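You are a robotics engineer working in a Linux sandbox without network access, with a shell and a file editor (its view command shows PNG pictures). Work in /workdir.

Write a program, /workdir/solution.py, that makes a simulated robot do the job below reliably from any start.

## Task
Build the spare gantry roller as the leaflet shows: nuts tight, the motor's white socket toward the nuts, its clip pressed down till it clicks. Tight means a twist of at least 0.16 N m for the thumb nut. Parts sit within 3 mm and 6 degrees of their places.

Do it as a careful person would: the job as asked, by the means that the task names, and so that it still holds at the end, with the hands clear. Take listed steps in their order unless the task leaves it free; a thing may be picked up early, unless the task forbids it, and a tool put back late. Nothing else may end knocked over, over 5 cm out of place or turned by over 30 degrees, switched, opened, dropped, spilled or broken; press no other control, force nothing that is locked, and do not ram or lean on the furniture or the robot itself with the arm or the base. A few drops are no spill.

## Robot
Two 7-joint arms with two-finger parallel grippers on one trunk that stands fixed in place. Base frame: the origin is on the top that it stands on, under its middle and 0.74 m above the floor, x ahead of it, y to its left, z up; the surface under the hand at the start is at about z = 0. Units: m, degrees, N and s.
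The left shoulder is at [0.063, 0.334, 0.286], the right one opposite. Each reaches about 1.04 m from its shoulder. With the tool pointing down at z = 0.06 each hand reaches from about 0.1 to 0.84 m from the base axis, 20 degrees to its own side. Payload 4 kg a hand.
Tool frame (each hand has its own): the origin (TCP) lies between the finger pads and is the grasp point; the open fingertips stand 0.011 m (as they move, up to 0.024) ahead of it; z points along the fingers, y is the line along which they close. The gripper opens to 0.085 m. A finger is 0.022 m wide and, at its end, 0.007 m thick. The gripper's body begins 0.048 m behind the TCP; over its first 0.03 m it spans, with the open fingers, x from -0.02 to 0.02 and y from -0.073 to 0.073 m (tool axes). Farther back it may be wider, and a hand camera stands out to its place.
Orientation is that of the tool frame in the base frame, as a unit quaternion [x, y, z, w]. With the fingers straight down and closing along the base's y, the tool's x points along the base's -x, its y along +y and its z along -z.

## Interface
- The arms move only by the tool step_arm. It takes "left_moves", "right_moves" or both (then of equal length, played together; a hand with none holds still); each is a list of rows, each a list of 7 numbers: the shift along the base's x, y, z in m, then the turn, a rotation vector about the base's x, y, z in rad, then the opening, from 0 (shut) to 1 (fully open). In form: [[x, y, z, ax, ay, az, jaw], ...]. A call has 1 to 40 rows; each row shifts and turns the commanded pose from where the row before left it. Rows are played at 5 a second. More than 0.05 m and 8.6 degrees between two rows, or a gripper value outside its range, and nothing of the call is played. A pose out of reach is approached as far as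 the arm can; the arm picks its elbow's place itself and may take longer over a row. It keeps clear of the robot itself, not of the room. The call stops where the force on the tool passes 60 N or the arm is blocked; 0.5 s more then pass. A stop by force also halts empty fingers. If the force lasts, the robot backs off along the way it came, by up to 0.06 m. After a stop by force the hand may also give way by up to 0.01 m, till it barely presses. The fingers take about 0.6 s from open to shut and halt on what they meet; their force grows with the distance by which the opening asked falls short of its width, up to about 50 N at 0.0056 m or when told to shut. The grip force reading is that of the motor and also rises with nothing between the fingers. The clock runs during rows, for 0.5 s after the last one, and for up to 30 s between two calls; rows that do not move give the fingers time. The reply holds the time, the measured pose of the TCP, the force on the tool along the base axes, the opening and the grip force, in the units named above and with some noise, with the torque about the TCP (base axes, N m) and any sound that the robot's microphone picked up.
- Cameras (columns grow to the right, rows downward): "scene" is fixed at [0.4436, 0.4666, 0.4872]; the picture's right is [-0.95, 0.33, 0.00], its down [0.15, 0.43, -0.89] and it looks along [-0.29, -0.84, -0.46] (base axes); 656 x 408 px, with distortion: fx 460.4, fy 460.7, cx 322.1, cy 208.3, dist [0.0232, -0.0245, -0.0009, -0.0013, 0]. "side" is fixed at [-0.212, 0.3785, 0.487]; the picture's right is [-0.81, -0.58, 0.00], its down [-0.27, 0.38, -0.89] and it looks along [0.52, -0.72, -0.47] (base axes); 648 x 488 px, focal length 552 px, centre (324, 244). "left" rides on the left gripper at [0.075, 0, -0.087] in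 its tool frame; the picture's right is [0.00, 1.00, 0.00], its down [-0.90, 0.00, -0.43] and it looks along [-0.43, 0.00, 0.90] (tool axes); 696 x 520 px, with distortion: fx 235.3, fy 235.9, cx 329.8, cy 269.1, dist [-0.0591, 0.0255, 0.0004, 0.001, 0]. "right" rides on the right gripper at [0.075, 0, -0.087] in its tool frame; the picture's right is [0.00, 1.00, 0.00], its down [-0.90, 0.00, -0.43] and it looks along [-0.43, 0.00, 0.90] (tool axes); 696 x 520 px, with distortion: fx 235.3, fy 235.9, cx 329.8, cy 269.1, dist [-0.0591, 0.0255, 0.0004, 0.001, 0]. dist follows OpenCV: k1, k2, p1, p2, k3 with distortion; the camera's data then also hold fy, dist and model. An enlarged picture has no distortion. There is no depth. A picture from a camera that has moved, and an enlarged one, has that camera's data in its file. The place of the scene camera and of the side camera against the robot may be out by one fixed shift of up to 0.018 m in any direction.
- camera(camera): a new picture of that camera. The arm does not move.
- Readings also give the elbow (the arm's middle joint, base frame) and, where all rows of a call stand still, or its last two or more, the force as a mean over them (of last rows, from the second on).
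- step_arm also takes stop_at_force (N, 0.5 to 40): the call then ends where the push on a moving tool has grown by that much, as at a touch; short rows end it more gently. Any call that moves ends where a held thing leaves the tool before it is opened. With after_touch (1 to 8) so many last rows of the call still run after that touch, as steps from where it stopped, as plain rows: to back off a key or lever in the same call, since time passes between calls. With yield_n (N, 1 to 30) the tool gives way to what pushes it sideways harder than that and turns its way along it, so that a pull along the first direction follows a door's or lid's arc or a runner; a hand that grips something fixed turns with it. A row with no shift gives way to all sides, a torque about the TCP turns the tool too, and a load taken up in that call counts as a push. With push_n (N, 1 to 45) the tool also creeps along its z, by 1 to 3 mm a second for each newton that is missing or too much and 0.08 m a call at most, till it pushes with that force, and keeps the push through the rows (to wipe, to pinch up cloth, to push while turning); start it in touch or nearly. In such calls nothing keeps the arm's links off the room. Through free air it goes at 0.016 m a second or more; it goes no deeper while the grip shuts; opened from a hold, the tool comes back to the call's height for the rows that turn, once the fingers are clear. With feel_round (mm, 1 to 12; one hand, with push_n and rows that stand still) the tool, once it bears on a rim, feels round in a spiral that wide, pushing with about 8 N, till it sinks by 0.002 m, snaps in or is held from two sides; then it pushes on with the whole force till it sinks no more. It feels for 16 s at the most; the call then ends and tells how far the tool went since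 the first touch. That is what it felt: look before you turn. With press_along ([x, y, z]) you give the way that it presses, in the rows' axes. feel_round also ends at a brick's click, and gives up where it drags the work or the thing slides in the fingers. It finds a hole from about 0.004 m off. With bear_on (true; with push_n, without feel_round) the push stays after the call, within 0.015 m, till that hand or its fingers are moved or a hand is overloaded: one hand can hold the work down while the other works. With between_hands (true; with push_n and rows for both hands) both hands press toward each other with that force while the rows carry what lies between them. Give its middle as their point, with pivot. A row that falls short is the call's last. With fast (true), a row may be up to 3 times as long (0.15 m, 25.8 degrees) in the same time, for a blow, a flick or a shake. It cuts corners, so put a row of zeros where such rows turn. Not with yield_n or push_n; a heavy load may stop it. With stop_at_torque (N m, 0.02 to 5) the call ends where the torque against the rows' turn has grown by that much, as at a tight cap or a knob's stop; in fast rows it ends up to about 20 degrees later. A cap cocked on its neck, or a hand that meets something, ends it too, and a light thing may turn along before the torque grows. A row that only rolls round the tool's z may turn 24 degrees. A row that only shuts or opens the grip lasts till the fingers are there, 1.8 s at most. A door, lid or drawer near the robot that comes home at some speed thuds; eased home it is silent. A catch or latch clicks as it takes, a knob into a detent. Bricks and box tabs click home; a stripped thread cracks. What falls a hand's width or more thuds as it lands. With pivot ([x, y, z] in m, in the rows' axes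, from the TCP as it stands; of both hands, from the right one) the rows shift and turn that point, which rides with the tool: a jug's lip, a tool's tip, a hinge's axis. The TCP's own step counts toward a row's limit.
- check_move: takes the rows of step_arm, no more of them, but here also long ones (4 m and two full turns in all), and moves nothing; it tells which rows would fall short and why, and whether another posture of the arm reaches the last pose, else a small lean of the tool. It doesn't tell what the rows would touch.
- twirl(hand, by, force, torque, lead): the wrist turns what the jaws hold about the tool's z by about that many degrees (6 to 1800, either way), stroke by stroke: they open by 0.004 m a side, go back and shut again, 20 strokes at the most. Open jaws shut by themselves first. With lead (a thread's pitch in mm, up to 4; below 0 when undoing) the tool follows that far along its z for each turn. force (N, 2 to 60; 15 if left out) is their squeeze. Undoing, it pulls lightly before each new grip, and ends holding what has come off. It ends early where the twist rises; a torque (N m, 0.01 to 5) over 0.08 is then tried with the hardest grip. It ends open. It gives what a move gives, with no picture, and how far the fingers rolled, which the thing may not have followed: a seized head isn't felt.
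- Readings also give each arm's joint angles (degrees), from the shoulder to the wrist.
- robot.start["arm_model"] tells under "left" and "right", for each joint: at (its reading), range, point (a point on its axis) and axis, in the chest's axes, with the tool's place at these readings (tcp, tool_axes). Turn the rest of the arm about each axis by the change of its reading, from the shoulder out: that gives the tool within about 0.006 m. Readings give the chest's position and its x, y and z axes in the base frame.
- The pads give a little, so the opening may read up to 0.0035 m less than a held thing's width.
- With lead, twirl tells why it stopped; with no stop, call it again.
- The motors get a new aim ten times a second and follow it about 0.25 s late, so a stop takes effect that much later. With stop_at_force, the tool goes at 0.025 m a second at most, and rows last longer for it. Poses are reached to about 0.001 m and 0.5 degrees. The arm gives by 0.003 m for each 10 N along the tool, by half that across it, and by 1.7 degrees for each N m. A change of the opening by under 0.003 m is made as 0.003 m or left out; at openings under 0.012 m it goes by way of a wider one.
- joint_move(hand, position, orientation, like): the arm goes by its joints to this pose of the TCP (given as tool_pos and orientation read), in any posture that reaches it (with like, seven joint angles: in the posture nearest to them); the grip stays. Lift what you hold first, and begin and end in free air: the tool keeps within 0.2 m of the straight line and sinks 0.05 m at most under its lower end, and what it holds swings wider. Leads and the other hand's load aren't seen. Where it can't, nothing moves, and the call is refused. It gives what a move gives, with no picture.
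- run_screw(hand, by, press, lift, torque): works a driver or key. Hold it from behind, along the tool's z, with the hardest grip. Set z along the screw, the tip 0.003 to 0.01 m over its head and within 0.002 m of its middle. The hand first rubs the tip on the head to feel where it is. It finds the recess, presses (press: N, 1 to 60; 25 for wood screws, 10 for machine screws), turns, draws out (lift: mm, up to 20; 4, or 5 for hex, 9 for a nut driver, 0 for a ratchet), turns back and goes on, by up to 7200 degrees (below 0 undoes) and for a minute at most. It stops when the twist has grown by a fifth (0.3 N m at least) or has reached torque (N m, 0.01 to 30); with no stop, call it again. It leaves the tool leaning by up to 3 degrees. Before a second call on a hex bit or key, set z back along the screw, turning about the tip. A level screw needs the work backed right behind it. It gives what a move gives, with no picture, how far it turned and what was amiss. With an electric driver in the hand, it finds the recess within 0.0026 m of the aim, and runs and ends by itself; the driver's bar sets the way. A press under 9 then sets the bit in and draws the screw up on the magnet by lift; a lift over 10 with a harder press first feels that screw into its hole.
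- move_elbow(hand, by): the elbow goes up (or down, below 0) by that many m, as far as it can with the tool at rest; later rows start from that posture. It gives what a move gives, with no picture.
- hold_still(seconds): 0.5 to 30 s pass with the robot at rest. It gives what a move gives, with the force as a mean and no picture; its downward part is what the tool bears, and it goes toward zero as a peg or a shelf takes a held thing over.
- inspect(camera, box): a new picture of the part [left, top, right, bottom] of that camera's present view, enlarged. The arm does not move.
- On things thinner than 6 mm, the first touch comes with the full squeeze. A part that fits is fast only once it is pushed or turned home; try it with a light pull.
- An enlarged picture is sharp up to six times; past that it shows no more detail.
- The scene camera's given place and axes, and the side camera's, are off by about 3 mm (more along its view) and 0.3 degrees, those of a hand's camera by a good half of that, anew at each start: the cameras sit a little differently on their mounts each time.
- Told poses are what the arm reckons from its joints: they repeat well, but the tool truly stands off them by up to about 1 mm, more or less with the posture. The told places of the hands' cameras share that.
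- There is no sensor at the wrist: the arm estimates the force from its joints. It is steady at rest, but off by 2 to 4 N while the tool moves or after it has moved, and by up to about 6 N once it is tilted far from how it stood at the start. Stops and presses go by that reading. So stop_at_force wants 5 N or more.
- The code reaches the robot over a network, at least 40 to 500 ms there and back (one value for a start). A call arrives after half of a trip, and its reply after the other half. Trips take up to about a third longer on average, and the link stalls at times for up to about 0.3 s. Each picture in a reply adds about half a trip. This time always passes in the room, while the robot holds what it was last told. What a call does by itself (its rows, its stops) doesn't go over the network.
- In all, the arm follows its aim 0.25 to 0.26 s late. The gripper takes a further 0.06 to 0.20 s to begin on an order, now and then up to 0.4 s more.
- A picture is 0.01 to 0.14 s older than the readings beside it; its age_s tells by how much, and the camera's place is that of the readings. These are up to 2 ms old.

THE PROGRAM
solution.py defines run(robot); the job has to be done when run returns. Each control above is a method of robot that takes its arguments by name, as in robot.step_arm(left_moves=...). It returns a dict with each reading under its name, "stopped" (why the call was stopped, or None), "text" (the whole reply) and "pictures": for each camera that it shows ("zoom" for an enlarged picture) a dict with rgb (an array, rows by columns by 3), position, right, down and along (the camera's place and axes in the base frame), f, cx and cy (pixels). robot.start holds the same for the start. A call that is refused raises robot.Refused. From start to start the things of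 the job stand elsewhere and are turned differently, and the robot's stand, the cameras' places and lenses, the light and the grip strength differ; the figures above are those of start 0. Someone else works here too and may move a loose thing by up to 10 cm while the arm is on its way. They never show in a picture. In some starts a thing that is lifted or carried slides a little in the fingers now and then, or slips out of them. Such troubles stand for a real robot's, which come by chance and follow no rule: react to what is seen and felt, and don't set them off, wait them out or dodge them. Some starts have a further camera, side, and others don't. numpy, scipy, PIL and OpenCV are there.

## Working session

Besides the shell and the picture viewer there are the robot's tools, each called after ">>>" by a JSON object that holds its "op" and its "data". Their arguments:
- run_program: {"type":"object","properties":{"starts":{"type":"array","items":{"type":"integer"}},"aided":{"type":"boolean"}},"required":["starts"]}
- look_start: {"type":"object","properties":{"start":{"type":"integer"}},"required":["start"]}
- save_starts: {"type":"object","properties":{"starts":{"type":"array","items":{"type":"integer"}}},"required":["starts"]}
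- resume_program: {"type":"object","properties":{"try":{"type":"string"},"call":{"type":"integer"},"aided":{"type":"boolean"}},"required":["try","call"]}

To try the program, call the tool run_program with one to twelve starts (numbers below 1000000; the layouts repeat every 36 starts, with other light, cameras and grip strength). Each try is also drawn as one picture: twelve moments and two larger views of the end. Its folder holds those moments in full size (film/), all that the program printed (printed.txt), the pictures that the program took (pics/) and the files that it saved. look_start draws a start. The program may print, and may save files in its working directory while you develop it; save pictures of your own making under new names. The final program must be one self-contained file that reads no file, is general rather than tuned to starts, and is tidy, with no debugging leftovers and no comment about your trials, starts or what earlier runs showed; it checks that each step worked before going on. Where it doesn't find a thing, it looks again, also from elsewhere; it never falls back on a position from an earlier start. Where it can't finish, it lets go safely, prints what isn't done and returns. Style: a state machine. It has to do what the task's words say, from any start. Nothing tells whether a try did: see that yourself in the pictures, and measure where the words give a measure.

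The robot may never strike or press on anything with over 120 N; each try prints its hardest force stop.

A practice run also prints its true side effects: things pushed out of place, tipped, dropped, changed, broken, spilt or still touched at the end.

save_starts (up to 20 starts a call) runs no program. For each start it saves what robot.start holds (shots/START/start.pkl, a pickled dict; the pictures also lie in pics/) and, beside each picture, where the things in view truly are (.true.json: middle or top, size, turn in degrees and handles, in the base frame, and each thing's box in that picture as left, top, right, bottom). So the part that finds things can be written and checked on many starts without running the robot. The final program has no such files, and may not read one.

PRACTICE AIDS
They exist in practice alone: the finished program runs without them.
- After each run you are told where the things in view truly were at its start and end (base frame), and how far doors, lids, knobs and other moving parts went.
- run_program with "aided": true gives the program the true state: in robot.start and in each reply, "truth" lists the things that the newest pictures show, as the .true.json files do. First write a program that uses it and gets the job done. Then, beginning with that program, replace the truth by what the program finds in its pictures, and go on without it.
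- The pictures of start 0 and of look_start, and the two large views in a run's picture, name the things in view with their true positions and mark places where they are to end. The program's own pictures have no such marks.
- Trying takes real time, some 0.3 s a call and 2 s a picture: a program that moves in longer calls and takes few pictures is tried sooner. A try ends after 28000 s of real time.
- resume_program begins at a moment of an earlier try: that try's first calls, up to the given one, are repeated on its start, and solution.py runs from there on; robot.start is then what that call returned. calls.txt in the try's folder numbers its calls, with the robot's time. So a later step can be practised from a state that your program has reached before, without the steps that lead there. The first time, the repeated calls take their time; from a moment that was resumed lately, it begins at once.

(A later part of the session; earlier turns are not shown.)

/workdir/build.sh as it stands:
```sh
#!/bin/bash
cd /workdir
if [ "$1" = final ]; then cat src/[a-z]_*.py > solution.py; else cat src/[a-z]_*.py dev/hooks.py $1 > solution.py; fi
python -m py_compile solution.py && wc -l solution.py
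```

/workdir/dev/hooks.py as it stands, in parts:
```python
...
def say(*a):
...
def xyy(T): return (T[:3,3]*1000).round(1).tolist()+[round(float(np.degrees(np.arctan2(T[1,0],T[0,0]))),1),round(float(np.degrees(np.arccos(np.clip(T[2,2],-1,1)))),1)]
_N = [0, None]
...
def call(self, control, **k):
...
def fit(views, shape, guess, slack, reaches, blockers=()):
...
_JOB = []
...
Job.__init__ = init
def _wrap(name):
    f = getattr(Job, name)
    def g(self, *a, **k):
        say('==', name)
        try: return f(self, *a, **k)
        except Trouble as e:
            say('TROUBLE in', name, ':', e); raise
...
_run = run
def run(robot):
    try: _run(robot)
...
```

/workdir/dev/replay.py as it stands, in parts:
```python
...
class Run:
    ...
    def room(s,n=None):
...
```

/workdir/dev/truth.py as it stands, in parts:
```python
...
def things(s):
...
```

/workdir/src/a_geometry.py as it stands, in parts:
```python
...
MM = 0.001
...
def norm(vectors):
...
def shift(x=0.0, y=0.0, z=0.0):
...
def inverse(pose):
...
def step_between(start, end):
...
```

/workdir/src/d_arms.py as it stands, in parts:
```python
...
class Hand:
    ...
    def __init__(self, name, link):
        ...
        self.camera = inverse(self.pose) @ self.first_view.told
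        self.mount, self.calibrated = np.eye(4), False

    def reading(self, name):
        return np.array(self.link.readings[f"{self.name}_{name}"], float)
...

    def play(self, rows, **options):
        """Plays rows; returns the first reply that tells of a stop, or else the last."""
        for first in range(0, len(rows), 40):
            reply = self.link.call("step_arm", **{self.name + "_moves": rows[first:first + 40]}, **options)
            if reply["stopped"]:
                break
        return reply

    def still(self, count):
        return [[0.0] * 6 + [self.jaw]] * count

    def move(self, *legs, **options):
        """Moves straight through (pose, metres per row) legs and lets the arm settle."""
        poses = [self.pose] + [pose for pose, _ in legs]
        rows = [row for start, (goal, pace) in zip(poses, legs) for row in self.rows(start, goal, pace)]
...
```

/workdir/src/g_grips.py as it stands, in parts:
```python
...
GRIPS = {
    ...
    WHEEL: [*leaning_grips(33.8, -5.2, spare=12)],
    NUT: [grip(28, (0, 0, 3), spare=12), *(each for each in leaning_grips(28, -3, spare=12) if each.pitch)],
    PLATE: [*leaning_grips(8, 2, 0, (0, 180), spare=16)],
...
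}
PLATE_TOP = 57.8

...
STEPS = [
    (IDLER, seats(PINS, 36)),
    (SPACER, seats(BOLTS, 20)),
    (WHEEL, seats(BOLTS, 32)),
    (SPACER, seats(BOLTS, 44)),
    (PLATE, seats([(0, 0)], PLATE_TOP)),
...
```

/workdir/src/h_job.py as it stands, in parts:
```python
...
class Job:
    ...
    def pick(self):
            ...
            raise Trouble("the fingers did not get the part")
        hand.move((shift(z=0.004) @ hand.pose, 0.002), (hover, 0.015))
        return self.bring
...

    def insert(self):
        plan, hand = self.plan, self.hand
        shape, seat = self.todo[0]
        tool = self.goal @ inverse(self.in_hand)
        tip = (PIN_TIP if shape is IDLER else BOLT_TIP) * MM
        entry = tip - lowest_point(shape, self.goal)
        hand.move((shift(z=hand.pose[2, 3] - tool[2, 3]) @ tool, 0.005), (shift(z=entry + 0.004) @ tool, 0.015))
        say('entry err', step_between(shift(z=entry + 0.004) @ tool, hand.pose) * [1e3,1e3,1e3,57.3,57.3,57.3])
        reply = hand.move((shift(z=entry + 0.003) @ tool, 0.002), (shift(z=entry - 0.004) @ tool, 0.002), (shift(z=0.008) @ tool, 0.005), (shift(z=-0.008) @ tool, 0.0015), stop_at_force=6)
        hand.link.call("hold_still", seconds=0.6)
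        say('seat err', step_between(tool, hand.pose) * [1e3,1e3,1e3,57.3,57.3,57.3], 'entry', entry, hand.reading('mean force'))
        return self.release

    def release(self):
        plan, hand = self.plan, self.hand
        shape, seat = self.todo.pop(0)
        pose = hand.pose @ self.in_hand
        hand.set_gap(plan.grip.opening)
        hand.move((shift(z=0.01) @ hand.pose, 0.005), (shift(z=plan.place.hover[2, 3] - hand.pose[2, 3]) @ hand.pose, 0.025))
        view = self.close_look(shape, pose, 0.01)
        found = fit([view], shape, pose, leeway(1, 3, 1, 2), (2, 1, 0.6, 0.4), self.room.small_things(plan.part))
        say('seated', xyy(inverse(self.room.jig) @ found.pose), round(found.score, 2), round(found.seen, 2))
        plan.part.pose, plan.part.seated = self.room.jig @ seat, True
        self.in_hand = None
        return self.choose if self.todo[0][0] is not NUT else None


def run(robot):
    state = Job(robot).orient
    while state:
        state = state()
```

```bash
cd /workdir && python - <<'E'
import re
p='src/d_arms.py'; s=open(p).read()
s=s.replace('''        self.mount, self.calibrated = np.eye(4), False
''','''        self.mount, self.calibrated = np.eye(4), False
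        self.order = self.pose    # the pose last commanded, from which further rows count
''')
old=s[s.index('    def play(self, rows'):s.index('    def still(self')]
new='''    def play(self, rows, **options):
        """Plays rows; returns the first reply that tells of a stop, or else the last."""
        for first in range(0, len(rows), 40):
            batch = rows[first:first + 40]
            reply = self.link.call("step_arm", **{self.name + "_moves": batch}, **options)
            path = list(itertools.accumulate(np.repeat(np.array(batch)[:, :6] / 10, 10, 0), nudged, initial=self.order))
            if reply["stopped"]:
                nearest = min(path, key=lambda pose: norm(step_between(pose, self.pose) * (1, 1, 1, 0.1, 0.1, 0.1)))
                self.order = nearest if "row's line" in reply["stopped"] else self.pose
                break
            self.order = self.pose if "push_n" in options else path[-1]
        return reply

'''
s=s.replace(old,new)
s=s.replace("poses = [self.pose] + [pose for pose, _ in legs]","poses = [self.order] + [pose for pose, _ in legs]")
s=s.replace('''        if reply["stopped"]:
            raise Trouble(f"the {self.name} arm was stopped''','''        self.order = self.pose if reply["stopped"] else pose
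        if reply["stopped"]:
            raise Trouble(f"the {self.name} arm was stopped''')
open(p,'w').write(s)

p='src/g_grips.py'; s=open(p).read()
s=s.replace("PLATE_TOP = 57.8","PLATE_TOP = 58.8").replace("PINS, 36","PINS, 37").replace("BOLTS, 20)","BOLTS, 21)").replace("BOLTS, 32)","BOLTS, 33)").replace("BOLTS, 44)","BOLTS, 45)")
s=s.replace("grip(28, (0, 0, 3), spare=12)","grip(28, (0, 0, 4), spare=12)")
open(p,'w').write(s)

p='src/h_job.py'; s=open(p).read()
a=s.index("    def insert(self):"); b=s.index("def run(robot)")
s=s[:a]+'''    def insert(self):
        plan, hand = self.plan, self.hand
        shape, seat = self.todo[0]
        tool = self.goal @ inverse(self.in_hand)
        entry = {IDLER: PIN_TIP * MM - lowest_point(shape, self.goal), MOTOR: 0.0092, CLIP: 0.048}.get(shape, BOLT_TIP * MM - lowest_point(shape, self.goal))
        hand.move((shift(z=hand.order[2, 3] - tool[2, 3]) @ tool, 0.005), (shift(z=entry + 0.004) @ tool, 0.006))
        say('entry err', step_between(hand.order, hand.pose) * [1e3,1e3,1e3,57.3,57.3,57.3])
        reply = hand.move((shift(z=entry - 0.003) @ tool, 0.0015), (shift(z=min(0.004, entry - 0.004)) @ tool, 0.005), (shift(z=-0.004) @ tool, 0.0015), stop_at_force=6)
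        say('seat err', step_between(tool, hand.pose) * [1e3,1e3,1e3,57.3,57.3,57.3], 'entry', entry)
        if hand.pose[2, 3] - tool[2, 3] > 0.003 and shape not in (NUT, CLIP):
            raise Trouble("jam")
        return self.tighten if shape is NUT else self.release

    def tighten(self):
        hand = self.hand
        for _ in range(4):
            reply = self.link.call("twirl", hand=hand.name, by=720, lead=1.25, torque=0.25, force=15)
            hand.order = hand.pose
            hand.jaw = hand.gap / FULL_GAP
            self.close_look(NUT, self.goal, 0.01)
            if reply["stopped"]:
                break
        return self.release

    def release(self):
        plan, hand = self.plan, self.hand
        shape, seat = self.todo.pop(0)
        pose = self.goal
        hand.set_gap(plan.grip.opening)
        hand.move((shift(z=0.01) @ hand.order, 0.005), (shift(z=plan.place.hover[2, 3] - hand.order[2, 3]) @ hand.order, 0.025))
        view = self.close_look(shape, pose, 0.01)
        found = fit([view], shape, pose, leeway(1, 3, 1, 2), (2, 1, 0.6, 0.4), self.room.small_things(plan.part))
        say('seated', xyy(inverse(self.room.jig) @ found.pose), round(found.score, 2), round(found.seen, 2))
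        plan.part.pose, plan.part.seated = self.room.jig @ seat, True
        self.in_hand = None
        return self.choose


'''+s[b:]
s=s.replace("hand.move((shift(z=0.004) @ hand.pose, 0.002), (hover, 0.015))","hand.move((shift(z=0.004) @ hand.order, 0.002), (hover, 0.015))")
open(p,'w').write(s)

p='dev/hooks.py'; s=open(p).read()
s=s.replace('''        say('==', name)
''','''        say('==', name)
        if name in _CHECKPOINTS: _save(self, name)
''')
s=s.replace('''def _wrap(name):''','''_CHECKPOINTS = ('choose', 'aim', 'tighten', 'press', 'seek', 'relocate')
def _named():
    d = {('shape', x.name): x for x in (JIG, LEAFLET, *STOCK)}
    d.update({('grip', sh.name, i): g for sh in GRIPS for i, g in enumerate(GRIPS[sh])})
    d.update({('class', k): v for k, v in globals().items() if isinstance(v, type) and v.__module__ == Job.__module__})
    return d
def _save(job, state):
    import io, zlib
    ids = {id(v): k for k, v in _named().items()}; ids[id(job.link.robot)] = ('robot',)
    ids.update({id(v): ('none',) for v in job.overviews})
    ids.update({id(h.first_view.rgb): ('none',) for h in job.hands}); ids.update({id(h.first_view._tones): ('dict',) for h in job.hands})
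    if 'pictures' in job.link.readings: ids[id(job.link.readings['pictures'])] = ('dict',)
    class P(_pk.Pickler):
        def persistent_id(self, o): return ids.get(id(o))
        def reducer_override(self, o):
            if type(o).__name__ == 'method': return (str, (o.__name__,))
            return NotImplemented
    b = io.BytesIO()
    try: P(b).dump((job, state, _N[0]))
    except Exception as e: say('no checkpoint', e); return
    open('cp_%d_%s.z' % (_N[0], state), 'wb').write(zlib.compress(b.getvalue()))
def _load(blob, robot):
    import io, zlib
    named = _named()
    class U(_pk.Unpickler):
        def persistent_load(self, k): return {'robot': robot, 'none': None, 'dict': {}}[k[0]] if len(k) == 1 else named[k]
    job, state, n = U(io.BytesIO(zlib.decompress(blob))).load()
    job.overviews = []; _JOB.append(job); _N[0] = n
    job.link.readings.update(robot.start)
    return job, state
def _wrap(name):''')
open(p,'w').write(s)
open('resume.sh','w').write('''#!/bin/bash
# ./resume.sh RUN CALL [extra.py]: builds a solution that goes on from that checkpoint
cd /workdir
f=$(ls runs/$1*/cp_$2_*.z | head -1); echo $f
python - "$f" > dev/_resume.py <<'X'
import sys, base64
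print("\\n_BLOB = %r" % base64.b64encode(open(sys.argv[1],'rb').read()))
print("""
def _run(robot):
    import base64
    job, state = _load(base64.b64decode(_BLOB), robot)
    _go(job, state)
def _go(job, state):
    if hasattr(job, 'work'): return job.work(getattr(job, state))
    state = getattr(job, state)
    while state: state = state()
""")
X
cat $3 /dev/null >> dev/_resume.py
./build.sh dev/_resume.py
''')
E
chmod +x resume.sh
python - <<'E'
import sys; sys.path.insert(0,'/workdir/dev')
from lib import *
import pickle
J=pickle.load(open('/workdir/dev/jigs.pkl','rb'))
for n in range(36):
    t=things(n); j=J[n]; 
    g=lambda nm:[(round(x['centre'][0],2),round(x['centre'][1],2))+((round(x['tilt']),) if x['tilt'] else ()) for x in t if nm in x['name']]
    print(n,np.round(j[:2,3],2) if hasattr(j,'shape') and j.ndim==2 else j,'plate',g('plate'),'motor',g('stepper'),'nuts',g('nut'))
E
./build.sh
```

```text
0 (array([[ 1.   ,  0.   ,  0.   ,  0.278],
       [ 0.   ,  1.   ,  0.   , -0.338],
       [ 0.   ,  0.   ,  1.   ,  0.   ],
       [ 0.   ,  0.   ,  0.   ,  1.   ]]), {'scene': (array([[ 1.    ,  0.0031,  0.0004,  0.2706],
       [-0.0031,  1.    ,  0.0007, -0.3419],
       [-0.0004, -0.0007,  1.    ,  0.    ],
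       [ 0.    ,  0.    ,  0.    ,  1.    ]]), np.float64(0.6237673781031072)), 'right': (array([[ 1.    ,  0.0015,  0.0001,  0.2837],
       [-0.0015,  1.    ,  0.0004, -0.3333],
       [-0.0001, -0.0004,  1.    , -0.    ],
       [ 0.    ,  0.    ,  0.    ,  1.    ]]), np.float64(0.746999550167557)), 'left': (array([[ 0.9999,  0.0116,  0.0001,  0.2772],
       [-0.0116,  0.9999,  0.0008, -0.3328],
       [-0.0001, -0.0008,  1.    ,  0.    ],
       [ 0.    ,  0.    ,  0.    ,  1.    ]]), np.float64(0.3676708654549997)), 'side': (array([[ 1.    ,  0.0001, -0.0004,  0.2936],
       [-0.0001,  1.    ,  0.001 , -0.3483],
       [ 0.0004, -0.001 ,  1.    ,  0.    ],
       [ 0.    ,  0.    ,  0.    ,  1.    ]]), np.float64(0.3644347592671039))}) plate [(0.13, -0.53)] motor [(0.36, -0.75)] nuts [(0.16, -0.39), (0.28, -0.61), (0.23, -0.79)]
1 (array([[ 1.   ,  0.   ,  0.   ,  0.226],
       [ 0.   ,  1.   ,  0.   , -0.03 ],
       [ 0.   ,  0.   ,  1.   ,  0.   ],
       [ 0.   ,  0.   ,  0.   ,  1.   ]]), {'scene': (array([[ 0.9999,  0.0129, -0.    ,  0.2293],
       [-0.0129,  0.9999,  0.    , -0.0315],
       [ 0.    , -0.    ,  1.    ,  0.    ],
       [ 0.    ,  0.    ,  0.    ,  1.    ]]), np.float64(0.1835725497629224)), 'right': (array([[ 1.    , -0.0001,  0.0002,  0.2314],
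       [ 0.0001,  1.    , -0.0008, -0.0269],
       [-0.0002,  0.0008,  1.    ,  0.    ],
       [ 0.    ,  0.    ,  0.    ,  1.    ]]), np.float64(0.7358121501305726)), 'left': (array([[ 1.    , -0.003 ,  0.0003,  0.2313],
       [ 0.003 ,  1.    ,  0.0004, -0.0297],
       [-0.0003, -0.0003,  1.    ,  0.    ],
       [ 0.    ,  0.    ,  0.    ,  1.    ]]), np.float64(0.7438668380782769)), 'side': (array([[ 1.    ,  0.0003, -0.0002,  0.228 ],
       [-0.0003,  1.    ,  0.    , -0.0249],
       [ 0.0002, -0.    ,  1.    ,  0.    ],
       [ 0.    ,  0.    ,  0.    ,  1.    ]]), np.float64(0.7843508210686797))}) plate [(0.09, 0.17)] motor [(0.11, -0.14)] nuts [(0.19, -0.49), (0.14, -0.24), (0.34, -0.26)]
2 (array([[1.   , 0.   , 0.   , 0.282],
       [0.   , 1.   , 0.   , 0.162],
       [0.   , 0.   , 1.   , 0.   ],
       [0.   , 0.   , 0.   , 1.   ]]), {'scene': (array([[ 1.    , -0.0029, -0.0003,  0.285 ],
       [ 0.0029,  1.    ,  0.0009,  0.1516],
       [ 0.0003, -0.0009,  1.    ,  0.    ],
       [ 0.    ,  0.    ,  0.    ,  1.    ]]), np.float64(0.7095846972168897)), 'right': (array([[ 1.    , -0.0019, -0.0003,  0.2828],
       [ 0.0019,  1.    , -0.0002,  0.1708],
       [ 0.0003,  0.0002,  1.    , -0.    ],
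       [ 0.    ,  0.    ,  0.    ,  1.    ]]), np.float64(0.7647784283903479)), 'left': (array([[ 1.    , -0.0025,  0.0007,  0.281 ],
       [ 0.0025,  1.    ,  0.0011,  0.1656],
       [-0.0007, -0.0011,  1.    ,  0.    ],
       [ 0.    ,  0.    ,  0.    ,  1.    ]]), np.float64(0.6495864122937642)), 'side': (array([[ 1.    , -0.0027, -0.0008,  0.2887],
       [ 0.0027,  1.    ,  0.0013,  0.1348],
       [ 0.0008, -0.0013,  1.    ,  0.    ],
       [ 0.    ,  0.    ,  0.    ,  1.    ]]), np.float64(0.5202397802086488))}) plate [(0.17, -0.06)] motor [(0.11, 0.09)] nuts [(0.36, -0.11), (0.45, -0.16), (0.45, -0.09)]
3 (array([[ 1.   ,  0.   ,  0.   ,  0.278],
       [ 0.   ,  1.   ,  0.   , -0.034],
       [ 0.   ,  0.   ,  1.   ,  0.   ],
       [ 0.   ,  0.   ,  0.   ,  1.   ]]), {'scene': (array([[ 1.    , -0.006 ,  0.0005,  0.27  ],
       [ 0.006 ,  1.    ,  0.0007, -0.0378],
       [-0.0005, -0.0007,  1.    ,  0.    ],
       [ 0.    ,  0.    ,  0.    ,  1.    ]]), np.float64(0.6834517459815209)), 'right': (array([[ 1.    , -0.0036,  0.0013,  0.2772],
       [ 0.0036,  1.    , -0.0025, -0.0253],
       [-0.0012,  0.0025,  1.    ,  0.0001],
       [ 0.    ,  0.    ,  0.    ,  1.    ]]), np.float64(0.4412094794553157)), 'left': (array([[ 1.    ,  0.0046,  0.0003,  0.2794],
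       [-0.0046,  1.    ,  0.0003, -0.0301],
       [-0.0003, -0.0004,  1.    ,  0.    ],
       [ 0.    ,  0.    ,  0.    ,  1.    ]]), np.float64(0.43089777576327226)), 'side': (array([[ 1.    ,  0.0004, -0.0006,  0.2854],
       [-0.0004,  1.    ,  0.0008, -0.0365],
       [ 0.0006, -0.0008,  1.    ,  0.    ],
       [ 0.    ,  0.    ,  0.    ,  1.    ]]), np.float64(0.5816758161331551))}) plate [(0.38, -0.2, 10)] motor [(0.24, -0.52)] nuts [(0.52, -0.41), (0.18, -0.29), (0.27, -0.31)]
4 (array([[ 1.   ,  0.   ,  0.   ,  0.278],
       [ 0.   ,  1.   ,  0.   , -0.034],
       [ 0.   ,  0.   ,  1.   ,  0.   ],
       [ 0.   ,  0.   ,  0.   ,  1.   ]]), {'scene': (array([[ 1.    ,  0.0058,  0.    ,  0.2779],
       [-0.0058,  1.    , -0.0002, -0.039 ],
       [-0.    ,  0.0002,  1.    ,  0.    ],
       [ 0.    ,  0.    ,  0.    ,  1.    ]]), np.float64(0.15516005994700946)), 'right': (array([[ 1.    ,  0.0019,  0.0001,  0.2807],
       [-0.0019,  1.    , -0.0001, -0.028 ],
       [-0.0001,  0.0001,  1.    , -0.    ],
       [ 0.    ,  0.    ,  0.    ,  1.    ]]), np.float64(0.8182628801556954)), 'left': (array([[ 1.    ,  0.0026,  0.001 ,  0.2763],
       [-0.0026,  1.    ,  0.0017, -0.0334],
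       [-0.001 , -0.0017,  1.    ,  0.    ],
       [ 0.    ,  0.    ,  0.    ,  1.    ]]), np.float64(0.6324215824533818)), 'side': (array([[ 1.    , -0.008 , -0.0002,  0.2846],
       [ 0.008 ,  1.    ,  0.0002, -0.0294],
       [ 0.0002, -0.0002,  1.    ,  0.    ],
       [ 0.    ,  0.    ,  0.    ,  1.    ]]), np.float64(0.7337093130596896))}) plate [(0.28, -0.23, 8)] motor [(0.08, -0.13)] nuts [(0.14, -0.15), (0.37, -0.41), (0.12, -0.21)]
5 (array([[ 1.   ,  0.   ,  0.   ,  0.278],
       [ 0.   ,  1.   ,  0.   , -0.03 ],
       [ 0.   ,  0.   ,  1.   ,  0.   ],
       [ 0.   ,  0.   ,  0.   ,  1.   ]]), {'scene': (array([[ 1.    , -0.0009, -0.0004,  0.2837],
       [ 0.0009,  1.    ,  0.    , -0.0306],
       [ 0.0004, -0.    ,  1.    ,  0.    ],
       [ 0.    ,  0.    ,  0.    ,  1.    ]]), np.float64(0.7786346836413169)), 'right': (array([[ 1.    , -0.0044, -0.0006,  0.2768],
       [ 0.0044,  1.    , -0.0015, -0.024 ],
       [ 0.0006,  0.0015,  1.    ,  0.    ],
       [ 0.    ,  0.    ,  0.    ,  1.    ]]), np.float64(0.45188596076793697)), 'left': (array([[ 1.    ,  0.0019,  0.0004,  0.2819],
       [-0.0019,  1.    , -0.    , -0.0298],
       [-0.0004,  0.    ,  1.    , -0.    ],
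       [ 0.    ,  0.    ,  0.    ,  1.    ]]), np.float64(0.4466844899854068)), 'side': (array([[ 0.9999,  0.0159, -0.0001,  0.2775],
       [-0.0159,  0.9999,  0.0022, -0.0413],
       [ 0.0002, -0.0022,  1.    ,  0.    ],
       [ 0.    ,  0.    ,  0.    ,  1.    ]]), np.float64(0.5469982349860333))}) plate [(0.33, -0.21, 10)] motor [(0.45, -0.38)] nuts [(0.41, -0.15), (0.17, -0.04), (0.45, -0.25)]
6 (array([[ 1.   ,  0.   ,  0.   ,  0.278],
       [ 0.   ,  1.   ,  0.   , -0.03 ],
       [ 0.   ,  0.   ,  1.   ,  0.   ],
       [ 0.   ,  0.   ,  0.   ,  1.   ]]), {'scene': (array([[ 1.    ,  0.0043, -0.0001,  0.2763],
       [-0.0043,  1.    ,  0.0015, -0.0403],
       [ 0.0001, -0.0015,  1.    ,  0.    ],
       [ 0.    ,  0.    ,  0.    ,  1.    ]]), np.float64(0.5110821928577378)), 'right': (array([[ 1.    , -0.0048, -0.0003,  0.2828],
       [ 0.0048,  1.    , -0.0022, -0.0266],
       [ 0.0003,  0.0022,  1.    ,  0.    ],
       [ 0.    ,  0.    ,  0.    ,  1.    ]]), np.float64(0.6215798898739079)), 'left': (array([[ 1.    ,  0.0044,  0.    ,  0.2781],
       [-0.0044,  1.    ,  0.0004, -0.028 ],
       [-0.    , -0.0004,  1.    ,  0.    ],
       [ 0.    ,  0.    ,  0.    ,  1.    ]]), np.float64(0.507705848821405)), 'side': (array([[ 1.    , -0.    , -0.0002,  0.283 ],
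       [ 0.    ,  1.    ,  0.0002, -0.0277],
       [ 0.0002, -0.0002,  1.    ,  0.    ],
       [ 0.    ,  0.    ,  0.    ,  1.    ]]), np.float64(0.5631779191189656))}) plate [(0.37, -0.21, 9)] motor [(0.46, -0.34)] nuts [(0.15, -0.05), (0.47, -0.41), (0.41, -0.46)]
7 (array([[ 1.   ,  0.   ,  0.   ,  0.282],
       [ 0.   ,  1.   ,  0.   , -0.03 ],
       [ 0.   ,  0.   ,  1.   ,  0.   ],
       [ 0.   ,  0.   ,  0.   ,  1.   ]]), {'scene': (array([[ 1.    ,  0.0061, -0.0004,  0.2838],
       [-0.0061,  1.    ,  0.0001, -0.0347],
       [ 0.0004, -0.0001,  1.    ,  0.    ],
       [ 0.    ,  0.    ,  0.    ,  1.    ]]), np.float64(0.7517625316545712)), 'right': (array([[ 1.    , -0.0018,  0.0001,  0.2808],
       [ 0.0018,  1.    , -0.0004, -0.0298],
       [-0.0001,  0.0004,  1.    ,  0.    ],
       [ 0.    ,  0.    ,  0.    ,  1.    ]]), np.float64(0.7008115743402388)), 'left': (array([[ 1.    ,  0.0052,  0.0002,  0.2835],
       [-0.0052,  1.    , -0.    , -0.0305],
       [-0.0002,  0.    ,  1.    ,  0.    ],
       [ 0.    ,  0.    ,  0.    ,  1.    ]]), np.float64(0.7259859382791136)), 'side': (array([[ 1.    ,  0.009 ,  0.0003,  0.2739],
       [-0.009 ,  1.    ,  0.0014, -0.0506],
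       [-0.0003, -0.0014,  1.    ,  0.    ],
       [ 0.    ,  0.    ,  0.    ,  1.    ]]), np.float64(0.3759738479896823))}) plate [(0.22, -0.17, 11)] motor [(0.27, -0.37, 90)] nuts [(0.16, -0.12), (0.1, -0.18), (0.22, -0.42)]
8 (array([[ 1.   ,  0.   ,  0.   ,  0.234],
       [ 0.   ,  1.   ,  0.   , -0.034],
       [ 0.   ,  0.   ,  1.   ,  0.   ],
       [ 0.   ,  0.   ,  0.   ,  1.   ]]), {'scene': (array([[ 1.    , -0.0079, -0.0001,  0.2407],
       [ 0.0079,  1.    ,  0.0003, -0.0353],
       [ 0.0001, -0.0003,  1.    ,  0.    ],
       [ 0.    ,  0.    ,  0.    ,  1.    ]]), np.float64(0.7028684204309914)), 'right': (array([[ 1.    , -0.0026,  0.0002,  0.2295],
       [ 0.0026,  1.    , -0.0004, -0.0317],
       [-0.0002,  0.0004,  1.    ,  0.    ],
       [ 0.    ,  0.    ,  0.    ,  1.    ]]), np.float64(0.6008811265607216)), 'left': (array([[ 1.    ,  0.0028,  0.0007,  0.2289],
       [-0.0028,  1.    , -0.0013, -0.0298],
       [-0.0007,  0.0013,  1.    , -0.    ],
       [ 0.    ,  0.    ,  0.    ,  1.    ]]), np.float64(0.7296251194854841)), 'side': (array([[ 0.9999, -0.0124, -0.    ,  0.2355],
       [ 0.0124,  0.9999, -0.0002, -0.0351],
       [ 0.    ,  0.0002,  1.    ,  0.    ],
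       [ 0.    ,  0.    ,  0.    ,  1.    ]]), np.float64(0.17772784784574383))}) plate [(0.23, -0.28, 13)] motor [(0.18, -0.52)] nuts [(0.49, -0.42), (0.09, -0.43), (0.07, -0.16)]
9 (array([[ 1.   ,  0.   ,  0.   ,  0.282],
       [ 0.   ,  1.   ,  0.   , -0.034],
       [ 0.   ,  0.   ,  1.   ,  0.   ],
       [ 0.   ,  0.   ,  0.   ,  1.   ]]), {'scene': (array([[ 1.    ,  0.0011, -0.0003,  0.2759],
       [-0.0011,  1.    , -0.    , -0.0401],
       [ 0.0003,  0.    ,  1.    ,  0.    ],
       [ 0.    ,  0.    ,  0.    ,  1.    ]]), np.float64(0.238813028499415)), 'right': (array([[ 1.    ,  0.007 , -0.0002,  0.2851],
       [-0.007 ,  1.    ,  0.0006, -0.03  ],
       [ 0.0002, -0.0006,  1.    , -0.    ],
       [ 0.    ,  0.    ,  0.    ,  1.    ]]), np.float64(0.7830634169384055)), 'left': (array([[ 1.    , -0.0015,  0.0001,  0.2805],
       [ 0.0015,  1.    ,  0.0002, -0.0278],
       [-0.0001, -0.0002,  1.    ,  0.    ],
       [ 0.    ,  0.    ,  0.    ,  1.    ]]), np.float64(0.7327520641958142)), 'side': (array([[ 1.    , -0.001 , -0.0004,  0.2814],
       [ 0.001 ,  1.    ,  0.0005, -0.0398],
       [ 0.0004, -0.0005,  1.    ,  0.    ],
       [ 0.    ,  0.    ,  0.    ,  1.    ]]), np.float64(0.5345264072628313))}) plate [(0.2, -0.23, 12)] motor [(0.04, -0.15)] nuts [(0.41, -0.32), (0.33, -0.28), (0.27, -0.51)]
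10 (array([[ 1.   ,  0.   ,  0.   ,  0.286],
       [ 0.   ,  1.   ,  0.   , -0.134],
       [ 0.   ,  0.   ,  1.   ,  0.   ],
       [ 0.   ,  0.   ,  0.   ,  1.   ]]), {'scene': (array([[ 1.    ,  0.0021,  0.0005,  0.28  ],
       [-0.0021,  1.    ,  0.0013, -0.1459],
       [-0.0005, -0.0013,  1.    ,  0.    ],
       [ 0.    ,  0.    ,  0.    ,  1.    ]]), np.float64(0.6557750518413397)), 'right': (array([[ 1.    , -0.0034,  0.0003,  0.2812],
       [ 0.0034,  1.    , -0.0002, -0.1291],
       [-0.0003,  0.0002,  1.    , -0.    ],
       [ 0.    ,  0.    ,  0.    ,  1.    ]]), np.float64(0.3831656992431356)), 'left': (array([[ 1.    , -0.0057, -0.0004,  0.2801],
       [ 0.0057,  1.    ,  0.0002, -0.1318],
       [ 0.0004, -0.0002,  1.    ,  0.    ],
       [ 0.    ,  0.    ,  0.    ,  1.    ]]), np.float64(0.47863620423064596)), 'side': (array([[ 1.    ,  0.0022, -0.0003,  0.289 ],
       [-0.0022,  1.    ,  0.0001, -0.1293],
       [ 0.0003, -0.0001,  1.    ,  0.    ],
       [ 0.    ,  0.    ,  0.    ,  1.    ]]), np.float64(0.7669877502096034))}) plate [(0.2, -0.33, 9)] motor [(0.16, -0.61)] nuts [(0.42, -0.27), (0.43, -0.43), (0.43, -0.57)]
11 (array([[ 1.   ,  0.   ,  0.   ,  0.282],
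       [ 0.   ,  1.   ,  0.   , -0.034],
       [ 0.   ,  0.   ,  1.   ,  0.   ],
       [ 0.   ,  0.   ,  0.   ,  1.   ]]), {'scene': (array([[ 1.    ,  0.0021,  0.0002,  0.2842],
       [-0.0021,  1.    ,  0.0002, -0.0297],
       [-0.0002, -0.0002,  1.    ,  0.    ],
       [ 0.    ,  0.    ,  0.    ,  1.    ]]), np.float64(0.7868359998919463)), 'right': (array([[ 1.    ,  0.0017, -0.0001,  0.2771],
       [-0.0017,  1.    , -0.0011, -0.0286],
       [ 0.0001,  0.0011,  1.    ,  0.    ],
       [ 0.    ,  0.    ,  0.    ,  1.    ]]), np.float64(0.5180670933696655)), 'left': (array([[ 1.    ,  0.0067,  0.    ,  0.282 ],
       [-0.0067,  1.    ,  0.0012, -0.0319],
       [-0.    , -0.0012,  1.    ,  0.    ],
       [ 0.    ,  0.    ,  0.    ,  1.    ]]), np.float64(0.7270568167013034)), 'side': (array([[ 1.    ,  0.0046, -0.0007,  0.2889],
       [-0.0046,  1.    ,  0.0005, -0.0364],
       [ 0.0007, -0.0005,  1.    ,  0.    ],
       [ 0.    ,  0.    ,  0.    ,  1.    ]]), np.float64(0.5548440158759931))}) plate [(0.16, -0.2, 2)] motor [(0.39, -0.27)] nuts [(0.18, -0.43), (0.33, -0.34), (0.18, -0.3)]
12 (array([[ 1.  ,  0.  ,  0.  ,  0.29],
       [ 0.  ,  1.  ,  0.  , -0.03],
       [ 0.  ,  0.  ,  1.  ,  0.  ],
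       [ 0.  ,  0.  ,  0.  ,  1.  ]]), {'scene': (array([[ 1.    ,  0.0061, -0.0001,  0.2899],
       [-0.0061,  1.    ,  0.0008, -0.0247],
       [ 0.0001, -0.0008,  1.    ,  0.    ],
       [ 0.    ,  0.    ,  0.    ,  1.    ]]), np.float64(0.6916295950361254)), 'right': (array([[ 1.    , -0.0029,  0.0002,  0.2806],
       [ 0.0029,  1.    , -0.0008, -0.0305],
       [-0.0002,  0.0008,  1.    ,  0.    ],
       [ 0.    ,  0.    ,  0.    ,  1.    ]]), np.float64(0.6779893799173784)), 'left': (array([[ 1.    ,  0.0004,  0.0003,  0.2824],
       [-0.0004,  1.    , -0.0018, -0.0271],
       [-0.0003,  0.0018,  1.    , -0.0001],
       [ 0.    ,  0.    ,  0.    ,  1.    ]]), np.float64(0.6475345728985755)), 'side': (array([[ 1.    ,  0.0036, -0.0004,  0.2984],
       [-0.0036,  1.    ,  0.001 , -0.0478],
       [ 0.0004, -0.001 ,  1.    ,  0.    ],
       [ 0.    ,  0.    ,  0.    ,  1.    ]]), np.float64(0.3805435475005126))}) plate [(0.32, -0.2, 9)] motor [(0.4, -0.27, 90)] nuts [(0.04, -0.23), (0.19, -0.29), (0.42, -0.16)]
< truncated lines 209-374 >
... 0.0004,  0.0001,  1.    ,  0.    ],
       [ 0.    ,  0.    ,  0.    ,  1.    ]]), np.float64(0.6968405714782121)), 'right': (array([[ 1.    , -0.0034, -0.0001,  0.2787],
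       [ 0.0034,  1.    , -0.0019, -0.0293],
       [ 0.0002,  0.0019,  1.    ,  0.    ],
       [ 0.    ,  0.    ,  0.    ,  1.    ]]), np.float64(0.654844718748921)), 'left': (array([[ 1.    , -0.0047,  0.0002,  0.2856],
       [ 0.0047,  1.    , -0.0011, -0.0273],
       [-0.0002,  0.0011,  1.    , -0.0001],
       [ 0.    ,  0.    ,  0.    ,  1.    ]]), np.float64(0.561749602358039)), 'side': (array([[ 1.    , -0.0004, -0.0004,  0.2785],
       [ 0.0004,  1.    ,  0.0002, -0.0311],
       [ 0.0004, -0.0002,  1.    ,  0.    ],
       [ 0.    ,  0.    ,  0.    ,  1.    ]]), np.float64(0.1790694308273286))}) plate [(0.33, -0.23)] motor [(0.56, -0.34)] nuts [(0.51, -0.28), (0.4, -0.35), (0.04, -0.16)]
24 (array([[1.   , 0.   , 0.   , 0.23 ],
       [0.   , 1.   , 0.   , 0.118],
       [0.   , 0.   , 1.   , 0.   ],
       [0.   , 0.   , 0.   , 1.   ]]), {'scene': (array([[ 1.    ,  0.0011, -0.0001,  0.2316],
       [-0.0011,  1.    , -0.    ,  0.1209],
       [ 0.0001,  0.    ,  1.    ,  0.    ],
       [ 0.    ,  0.    ,  0.    ,  1.    ]]), np.float64(0.7690738462820474)), 'right': (array([[ 1.    , -0.0062,  0.0004,  0.2313],
       [ 0.0062,  1.    , -0.0003,  0.1199],
       [-0.0004,  0.0003,  1.    ,  0.    ],
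       [ 0.    ,  0.    ,  0.    ,  1.    ]]), np.float64(0.4431584469853828)), 'left': (array([[ 1.    ,  0.0029, -0.0002,  0.2294],
       [-0.0029,  1.    , -0.0003,  0.1204],
       [ 0.0002,  0.0003,  1.    , -0.    ],
       [ 0.    ,  0.    ,  0.    ,  1.    ]]), np.float64(0.7352594709541327)), 'side': (array([[ 0.9999, -0.0111, -0.0007,  0.2349],
       [ 0.0111,  0.9999,  0.0013,  0.0997],
       [ 0.0007, -0.0013,  1.    ,  0.    ],
       [ 0.    ,  0.    ,  0.    ,  1.    ]]), np.float64(0.5139217962804139))}) plate [(0.25, -0.07, 9)] motor [(0.03, -0.09)] nuts [(0.12, 0.02), (0.12, -0.16), (0.47, -0.22)]
25 (array([[ 1.   ,  0.   ,  0.   ,  0.282],
       [ 0.   ,  1.   ,  0.   , -0.234],
       [ 0.   ,  0.   ,  1.   ,  0.   ],
       [ 0.   ,  0.   ,  0.   ,  1.   ]]), {'scene': (array([[ 1.    , -0.0004,  0.0002,  0.2763],
       [ 0.0004,  1.    ,  0.0001, -0.2369],
       [-0.0002, -0.0001,  1.    ,  0.    ],
       [ 0.    ,  0.    ,  0.    ,  1.    ]]), np.float64(0.19163797289842716)), 'right': (array([[ 1.    ,  0.0007,  0.    ,  0.2822],
       [-0.0007,  1.    , -0.0003, -0.2302],
       [-0.    ,  0.0003,  1.    ,  0.    ],
       [ 0.    ,  0.    ,  0.    ,  1.    ]]), np.float64(0.6763577370907045)), 'left': (array([[ 1.    , -0.0005,  0.0004,  0.2801],
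       [ 0.0005,  1.    ,  0.0004, -0.2291],
       [-0.0004, -0.0004,  1.    ,  0.    ],
       [ 0.    ,  0.    ,  0.    ,  1.    ]]), np.float64(0.737083950083023)), 'side': (array([[ 0.9999,  0.0117, -0.0002,  0.2953],
       [-0.0117,  0.9999,  0.0007, -0.2486],
       [ 0.0002, -0.0007,  1.    ,  0.    ],
       [ 0.    ,  0.    ,  0.    ,  1.    ]]), np.float64(0.4341428113947253))}) plate [(0.24, -0.41, 13)] motor [(0.39, -0.69)] nuts [(0.21, -0.67), (0.36, -0.56), (0.14, -0.59)]
26 (array([[ 1.   ,  0.   ,  0.   ,  0.274],
       [ 0.   ,  1.   ,  0.   , -0.03 ],
       [ 0.   ,  0.   ,  1.   ,  0.   ],
       [ 0.   ,  0.   ,  0.   ,  1.   ]]), {'scene': (array([[ 1.    ,  0.0016,  0.0001,  0.2725],
       [-0.0016,  1.    , -0.    , -0.0231],
       [-0.0001,  0.    ,  1.    ,  0.    ],
       [ 0.    ,  0.    ,  0.    ,  1.    ]]), np.float64(0.80621148633122)), 'right': (array([[ 1.    , -0.004 , -0.    ,  0.2806],
       [ 0.004 ,  1.    , -0.0011, -0.0295],
       [ 0.    ,  0.0011,  1.    ,  0.    ],
       [ 0.    ,  0.    ,  0.    ,  1.    ]]), np.float64(0.7357652483872883)), 'left': (array([[ 1.    ,  0.0009,  0.0004,  0.2805],
       [-0.0009,  1.    , -0.0004, -0.0275],
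       [-0.0004,  0.0004,  1.    , -0.    ],
       [ 0.    ,  0.    ,  0.    ,  1.    ]]), np.float64(0.39066738648977106)), 'side': (array([[ 1.    ,  0.0055, -0.0001,  0.2776],
       [-0.0055,  1.    ,  0.0014, -0.0379],
       [ 0.0001, -0.0014,  1.    ,  0.    ],
       [ 0.    ,  0.    ,  0.    ,  1.    ]]), np.float64(0.6139632419373483))}) plate [(0.22, -0.24, 10)] motor [(0.18, -0.37, 90)] nuts [(0.49, -0.31), (0.16, 0.02), (0.37, -0.17)]
27 (array([[ 1.   ,  0.   ,  0.   ,  0.286],
       [ 0.   ,  1.   ,  0.   , -0.086],
       [ 0.   ,  0.   ,  1.   ,  0.   ],
       [ 0.   ,  0.   ,  0.   ,  1.   ]]), {'scene': (array([[ 1.    ,  0.004 , -0.0001,  0.289 ],
       [-0.004 ,  1.    ,  0.0001, -0.0932],
       [ 0.0001, -0.0001,  1.    ,  0.    ],
       [ 0.    ,  0.    ,  0.    ,  1.    ]]), np.float64(0.5121335363665867)), 'right': (array([[ 1.    ,  0.0031, -0.0001,  0.2835],
       [-0.0031,  1.    , -0.0008, -0.0762],
       [ 0.0001,  0.0008,  1.    ,  0.    ],
       [ 0.    ,  0.    ,  0.    ,  1.    ]]), np.float64(0.8280404928994161)), 'left': (array([[ 1.    ,  0.0042, -0.0002,  0.2788],
       [-0.0042,  1.    ,  0.0002, -0.0823],
       [ 0.0002, -0.0002,  1.    ,  0.    ],
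       [ 0.    ,  0.    ,  0.    ,  1.    ]]), np.float64(0.5357011928375542)), 'side': (array([[ 0.9999,  0.0143,  0.0002,  0.2752],
       [-0.0143,  0.9999,  0.0019, -0.1025],
       [-0.0001, -0.0019,  1.    ,  0.    ],
       [ 0.    ,  0.    ,  0.    ,  1.    ]]), np.float64(0.46649831846716483))}) plate [(0.42, -0.4)] motor [(0.23, -0.36)] nuts [(0.36, -0.52), (0.13, -0.16), (0.36, -0.19)]
28 (array([[ 1.   ,  0.   ,  0.   ,  0.278],
       [ 0.   ,  1.   ,  0.   , -0.234],
       [ 0.   ,  0.   ,  1.   ,  0.   ],
       [ 0.   ,  0.   ,  0.   ,  1.   ]]), {'scene': (array([[ 1.    ,  0.0023,  0.0001,  0.2802],
       [-0.0023,  1.    ,  0.    , -0.233 ],
       [-0.0001, -0.    ,  1.    ,  0.    ],
       [ 0.    ,  0.    ,  0.    ,  1.    ]]), np.float64(0.7094424966539981)), 'right': (array([[ 1.    , -0.0015,  0.0004,  0.279 ],
       [ 0.0015,  1.    , -0.0013, -0.2284],
       [-0.0004,  0.0013,  1.    ,  0.    ],
       [ 0.    ,  0.    ,  0.    ,  1.    ]]), np.float64(0.7447495578299044)), 'left': (array([[ 1.    ,  0.0002, -0.0003,  0.2818],
       [-0.0002,  1.    , -0.0014, -0.2292],
       [ 0.0003,  0.0014,  1.    , -0.0001],
       [ 0.    ,  0.    ,  0.    ,  1.    ]]), np.float64(0.7500619858100643)), 'side': (array([[ 1.    ,  0.0052,  0.0003,  0.2775],
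       [-0.0052,  1.    ,  0.0018, -0.2472],
       [-0.0003, -0.0018,  1.    ,  0.    ],
       [ 0.    ,  0.    ,  0.    ,  1.    ]]), np.float64(0.6090856781844621))}) plate [(0.23, -0.42, 12)] motor [(0.15, -0.61)] nuts [(0.47, -0.53), (0.2, -0.54), (0.21, -0.67)]
29 (array([[ 1.   ,  0.   ,  0.   ,  0.278],
       [ 0.   ,  1.   ,  0.   , -0.038],
       [ 0.   ,  0.   ,  1.   ,  0.   ],
       [ 0.   ,  0.   ,  0.   ,  1.   ]]), {'scene': (array([[ 1.    , -0.0057, -0.0002,  0.278 ],
       [ 0.0057,  1.    ,  0.0001, -0.0368],
       [ 0.0002, -0.0001,  1.    ,  0.    ],
       [ 0.    ,  0.    ,  0.    ,  1.    ]]), np.float64(0.7665614005075422)), 'right': (array([[ 1.    , -0.0053,  0.0003,  0.2842],
       [ 0.0053,  1.    , -0.0005, -0.0272],
       [-0.0003,  0.0005,  1.    ,  0.    ],
       [ 0.    ,  0.    ,  0.    ,  1.    ]]), np.float64(0.5032180620150867)), 'left': (array([[ 1.    ,  0.0012,  0.0006,  0.2814],
       [-0.0012,  1.    , -0.0005, -0.0302],
       [-0.0006,  0.0005,  1.    , -0.    ],
       [ 0.    ,  0.    ,  0.    ,  1.    ]]), np.float64(0.5465818502494431)), 'side': (array([[ 0.9999,  0.0129,  0.0002,  0.2742],
       [-0.0129,  0.9999,  0.0016, -0.0483],
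       [-0.0002, -0.0016,  1.    ,  0.    ],
       [ 0.    ,  0.    ,  0.    ,  1.    ]]), np.float64(0.4397249960540727))}) plate [(0.33, -0.26, 11)] motor [(0.39, -0.39)] nuts [(0.19, -0.14), (0.08, -0.24), (0.18, -0.33)]
30 (array([[1.   , 0.   , 0.   , 0.278],
       [0.   , 1.   , 0.   , 0.166],
       [0.   , 0.   , 1.   , 0.   ],
       [0.   , 0.   , 0.   , 1.   ]]), {'scene': (array([[ 1.    ,  0.0051, -0.0002,  0.2823],
       [-0.0051,  1.    ,  0.0015,  0.1521],
       [ 0.0002, -0.0015,  1.    ,  0.    ],
       [ 0.    ,  0.    ,  0.    ,  1.    ]]), np.float64(0.5350997865081317)), 'right': (array([[ 1.    ,  0.0026,  0.0003,  0.2772],
       [-0.0026,  1.    , -0.0008,  0.1723],
       [-0.0003,  0.0008,  1.    ,  0.    ],
       [ 0.    ,  0.    ,  0.    ,  1.    ]]), np.float64(0.7012835590640746)), 'left': (array([[ 1.    ,  0.0009, -0.0002,  0.2809],
       [-0.0009,  1.    , -0.0007,  0.1715],
       [ 0.0002,  0.0007,  1.    , -0.    ],
       [ 0.    ,  0.    ,  0.    ,  1.    ]]), np.float64(0.6116229398103538)), 'side': (array([[ 1.    ,  0.0014,  0.0002,  0.2797],
       [-0.0014,  1.    , -0.    ,  0.1637],
       [-0.0002,  0.    ,  1.    ,  0.    ],
       [ 0.    ,  0.    ,  0.    ,  1.    ]]), np.float64(0.1942228915318497))}) plate [(0.29, -0.08, 11)] motor [(0.34, -0.23)] nuts [(0.37, 0.04), (0.13, -0.03), (0.39, 0.1)]
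31 (array([[ 1.   ,  0.   ,  0.   ,  0.282],
       [ 0.   ,  1.   ,  0.   , -0.334],
       [ 0.   ,  0.   ,  1.   ,  0.   ],
       [ 0.   ,  0.   ,  0.   ,  1.   ]]), {'scene': (array([[ 1.    ,  0.0011, -0.    ,  0.2837],
       [-0.0011,  1.    ,  0.0003, -0.3381],
       [ 0.    , -0.0003,  1.    ,  0.    ],
       [ 0.    ,  0.    ,  0.    ,  1.    ]]), np.float64(0.648496460425819)), 'right': (array([[ 1.    ,  0.0029, -0.0007,  0.2789],
       [-0.0029,  1.    , -0.0016, -0.3295],
       [ 0.0007,  0.0016,  1.    ,  0.    ],
       [ 0.    ,  0.    ,  0.    ,  1.    ]]), np.float64(0.6887269167150369)), 'left': (array([[ 1.    , -0.0023,  0.    ,  0.2826],
       [ 0.0023,  1.    ,  0.0001, -0.3326],
       [-0.    , -0.0001,  1.    ,  0.    ],
       [ 0.    ,  0.    ,  0.    ,  1.    ]]), np.float64(0.681357298980216)), 'side': (array([[ 1.    ,  0.0046, -0.0002,  0.2849],
       [-0.0046,  1.    ,  0.0014, -0.3543],
       [ 0.0002, -0.0014,  1.    ,  0.    ],
       [ 0.    ,  0.    ,  0.    ,  1.    ]]), np.float64(0.3744994782133546))}) plate [(0.22, -0.56, 15)] motor [(0.25, -0.79)] nuts [(0.35, -0.64), (0.4, -0.39), (0.06, -0.59)]
32 (array([[ 1.   ,  0.   ,  0.   ,  0.282],
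       [ 0.   ,  1.   ,  0.   , -0.234],
       [ 0.   ,  0.   ,  1.   ,  0.   ],
       [ 0.   ,  0.   ,  0.   ,  1.   ]]), {'scene': (array([[ 1.    ,  0.0036, -0.0003,  0.2883],
       [-0.0036,  1.    ,  0.0002, -0.2304],
       [ 0.0003, -0.0002,  1.    ,  0.    ],
       [ 0.    ,  0.    ,  0.    ,  1.    ]]), np.float64(0.5757713067109566)), 'right': (array([[ 1.    ,  0.0014,  0.0003,  0.2791],
       [-0.0014,  1.    , -0.0006, -0.2308],
       [-0.0003,  0.0006,  1.    ,  0.    ],
       [ 0.    ,  0.    ,  0.    ,  1.    ]]), np.float64(0.8204310514765939)), 'left': (array([[ 1.    ,  0.0027,  0.0004,  0.278 ],
       [-0.0027,  1.    ,  0.0006, -0.2298],
       [-0.0004, -0.0006,  1.    ,  0.    ],
       [ 0.    ,  0.    ,  0.    ,  1.    ]]), np.float64(0.5858085210493345)), 'side': (array([[ 0.9999,  0.0151, -0.0004,  0.2859],
       [-0.0151,  0.9999,  0.0019, -0.2427],
       [ 0.0004, -0.0019,  1.    ,  0.    ],
       [ 0.    ,  0.    ,  0.    ,  1.    ]]), np.float64(0.4611509189250026))}) plate [(0.37, -0.49, 8)] motor [(0.07, -0.63)] nuts [(0.35, -0.35), (0.14, -0.35), (0.14, -0.26)]
33 (array([[1.   , 0.   , 0.   , 0.23 ],
       [0.   , 1.   , 0.   , 0.066],
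       [0.   , 0.   , 1.   , 0.   ],
       [0.   , 0.   , 0.   , 1.   ]]), {'scene': (array([[ 1.    ,  0.0042, -0.0004,  0.2333],
       [-0.0042,  1.    , -0.0003,  0.072 ],
       [ 0.0004,  0.0003,  1.    ,  0.    ],
       [ 0.    ,  0.    ,  0.    ,  1.    ]]), np.float64(0.7716618212871676)), 'right': (array([[ 1.    ,  0.0043, -0.0001,  0.228 ],
       [-0.0043,  1.    , -0.0008,  0.0726],
       [ 0.0001,  0.0008,  1.    ,  0.    ],
       [ 0.    ,  0.    ,  0.    ,  1.    ]]), np.float64(0.4047051145775282)), 'left': (array([[ 1.    , -0.0037,  0.0004,  0.2331],
       [ 0.0037,  1.    , -0.0008,  0.0707],
       [-0.0004,  0.0008,  1.    , -0.    ],
       [ 0.    ,  0.    ,  0.    ,  1.    ]]), np.float64(0.7128292132238503)), 'side': (array([[ 0.9998,  0.0209,  0.0004,  0.2191],
       [-0.0209,  0.9998,  0.0013,  0.0564],
       [-0.0004, -0.0013,  1.    ,  0.    ],
       [ 0.    ,  0.    ,  0.    ,  1.    ]]), np.float64(0.35096050847201066))}) plate [(0.25, -0.16, 10)] motor [(0.46, -0.27)] nuts [(0.03, -0.19), (0.0, -0.1), (0.41, -0.12)]
34 (array([[ 1.   ,  0.   ,  0.   ,  0.278],
       [ 0.   ,  1.   ,  0.   , -0.03 ],
       [ 0.   ,  0.   ,  1.   ,  0.   ],
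       [ 0.   ,  0.   ,  0.   ,  1.   ]]), {'scene': (array([[ 1.    , -0.0061, -0.    ,  0.2744],
       [ 0.0061,  1.    ,  0.0015, -0.0405],
       [ 0.    , -0.0015,  1.    ,  0.    ],
       [ 0.    ,  0.    ,  0.    ,  1.    ]]), np.float64(0.6502160315040955)), 'right': (array([[ 1.    ,  0.0054, -0.    ,  0.2813],
       [-0.0054,  1.    , -0.0019, -0.0254],
       [-0.    ,  0.0019,  1.    ,  0.    ],
       [ 0.    ,  0.    ,  0.    ,  1.    ]]), np.float64(0.5457683952350355)), 'left': (array([[ 1.    ,  0.0051, -0.0004,  0.279 ],
       [-0.0051,  1.    , -0.0015, -0.0256],
       [ 0.0004,  0.0015,  1.    , -0.    ],
       [ 0.    ,  0.    ,  0.    ,  1.    ]]), np.float64(0.6463569559768299)), 'side': (array([[ 1.    , -0.0023, -0.0002,  0.2776],
       [ 0.0023,  1.    ,  0.0002, -0.0269],
       [ 0.0002, -0.0002,  1.    ,  0.    ],
       [ 0.    ,  0.    ,  0.    ,  1.    ]]), np.float64(0.6980214922309389))}) plate [(0.29, -0.24)] motor [(0.11, -0.17)] nuts [(0.07, -0.24), (0.13, -0.41), (0.24, -0.47)]
35 (array([[ 1.   ,  0.   ,  0.   ,  0.278],
       [ 0.   ,  1.   ,  0.   , -0.338],
       [ 0.   ,  0.   ,  1.   ,  0.   ],
       [ 0.   ,  0.   ,  0.   ,  1.   ]]), {'scene': (array([[ 1.    , -0.0003,  0.0003,  0.2811],
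       [ 0.0003,  1.    ,  0.0001, -0.3411],
       [-0.0003, -0.0001,  1.    , -0.    ],
       [ 0.    ,  0.    ,  0.    ,  1.    ]]), np.float64(0.6349645614085817)), 'right': (array([[ 1.    , -0.0001, -0.    ,  0.281 ],
       [ 0.0001,  1.    , -0.0004, -0.3307],
       [ 0.    ,  0.0004,  1.    ,  0.    ],
       [ 0.    ,  0.    ,  0.    ,  1.    ]]), np.float64(0.6947177729510804)), 'left': (array([[ 1.    ,  0.0022,  0.0001,  0.2821],
       [-0.0022,  1.    ,  0.0008, -0.3327],
       [-0.0001, -0.0008,  1.    ,  0.    ],
       [ 0.    ,  0.    ,  0.    ,  1.    ]]), np.float64(0.4346781219641852)), 'side': (array([[ 1.    ,  0.0095,  0.0006,  0.2764],
       [-0.0095,  1.    ,  0.0009, -0.3495],
       [-0.0006, -0.0009,  1.    ,  0.    ],
       [ 0.    ,  0.    ,  0.    ,  1.    ]]), np.float64(0.5669351264345848))}) plate [(0.15, -0.49, 7)] motor [(0.44, -0.58)] nuts [(0.29, -0.62), (0.36, -0.43), (0.15, -0.58)]
1768 solution.py
```

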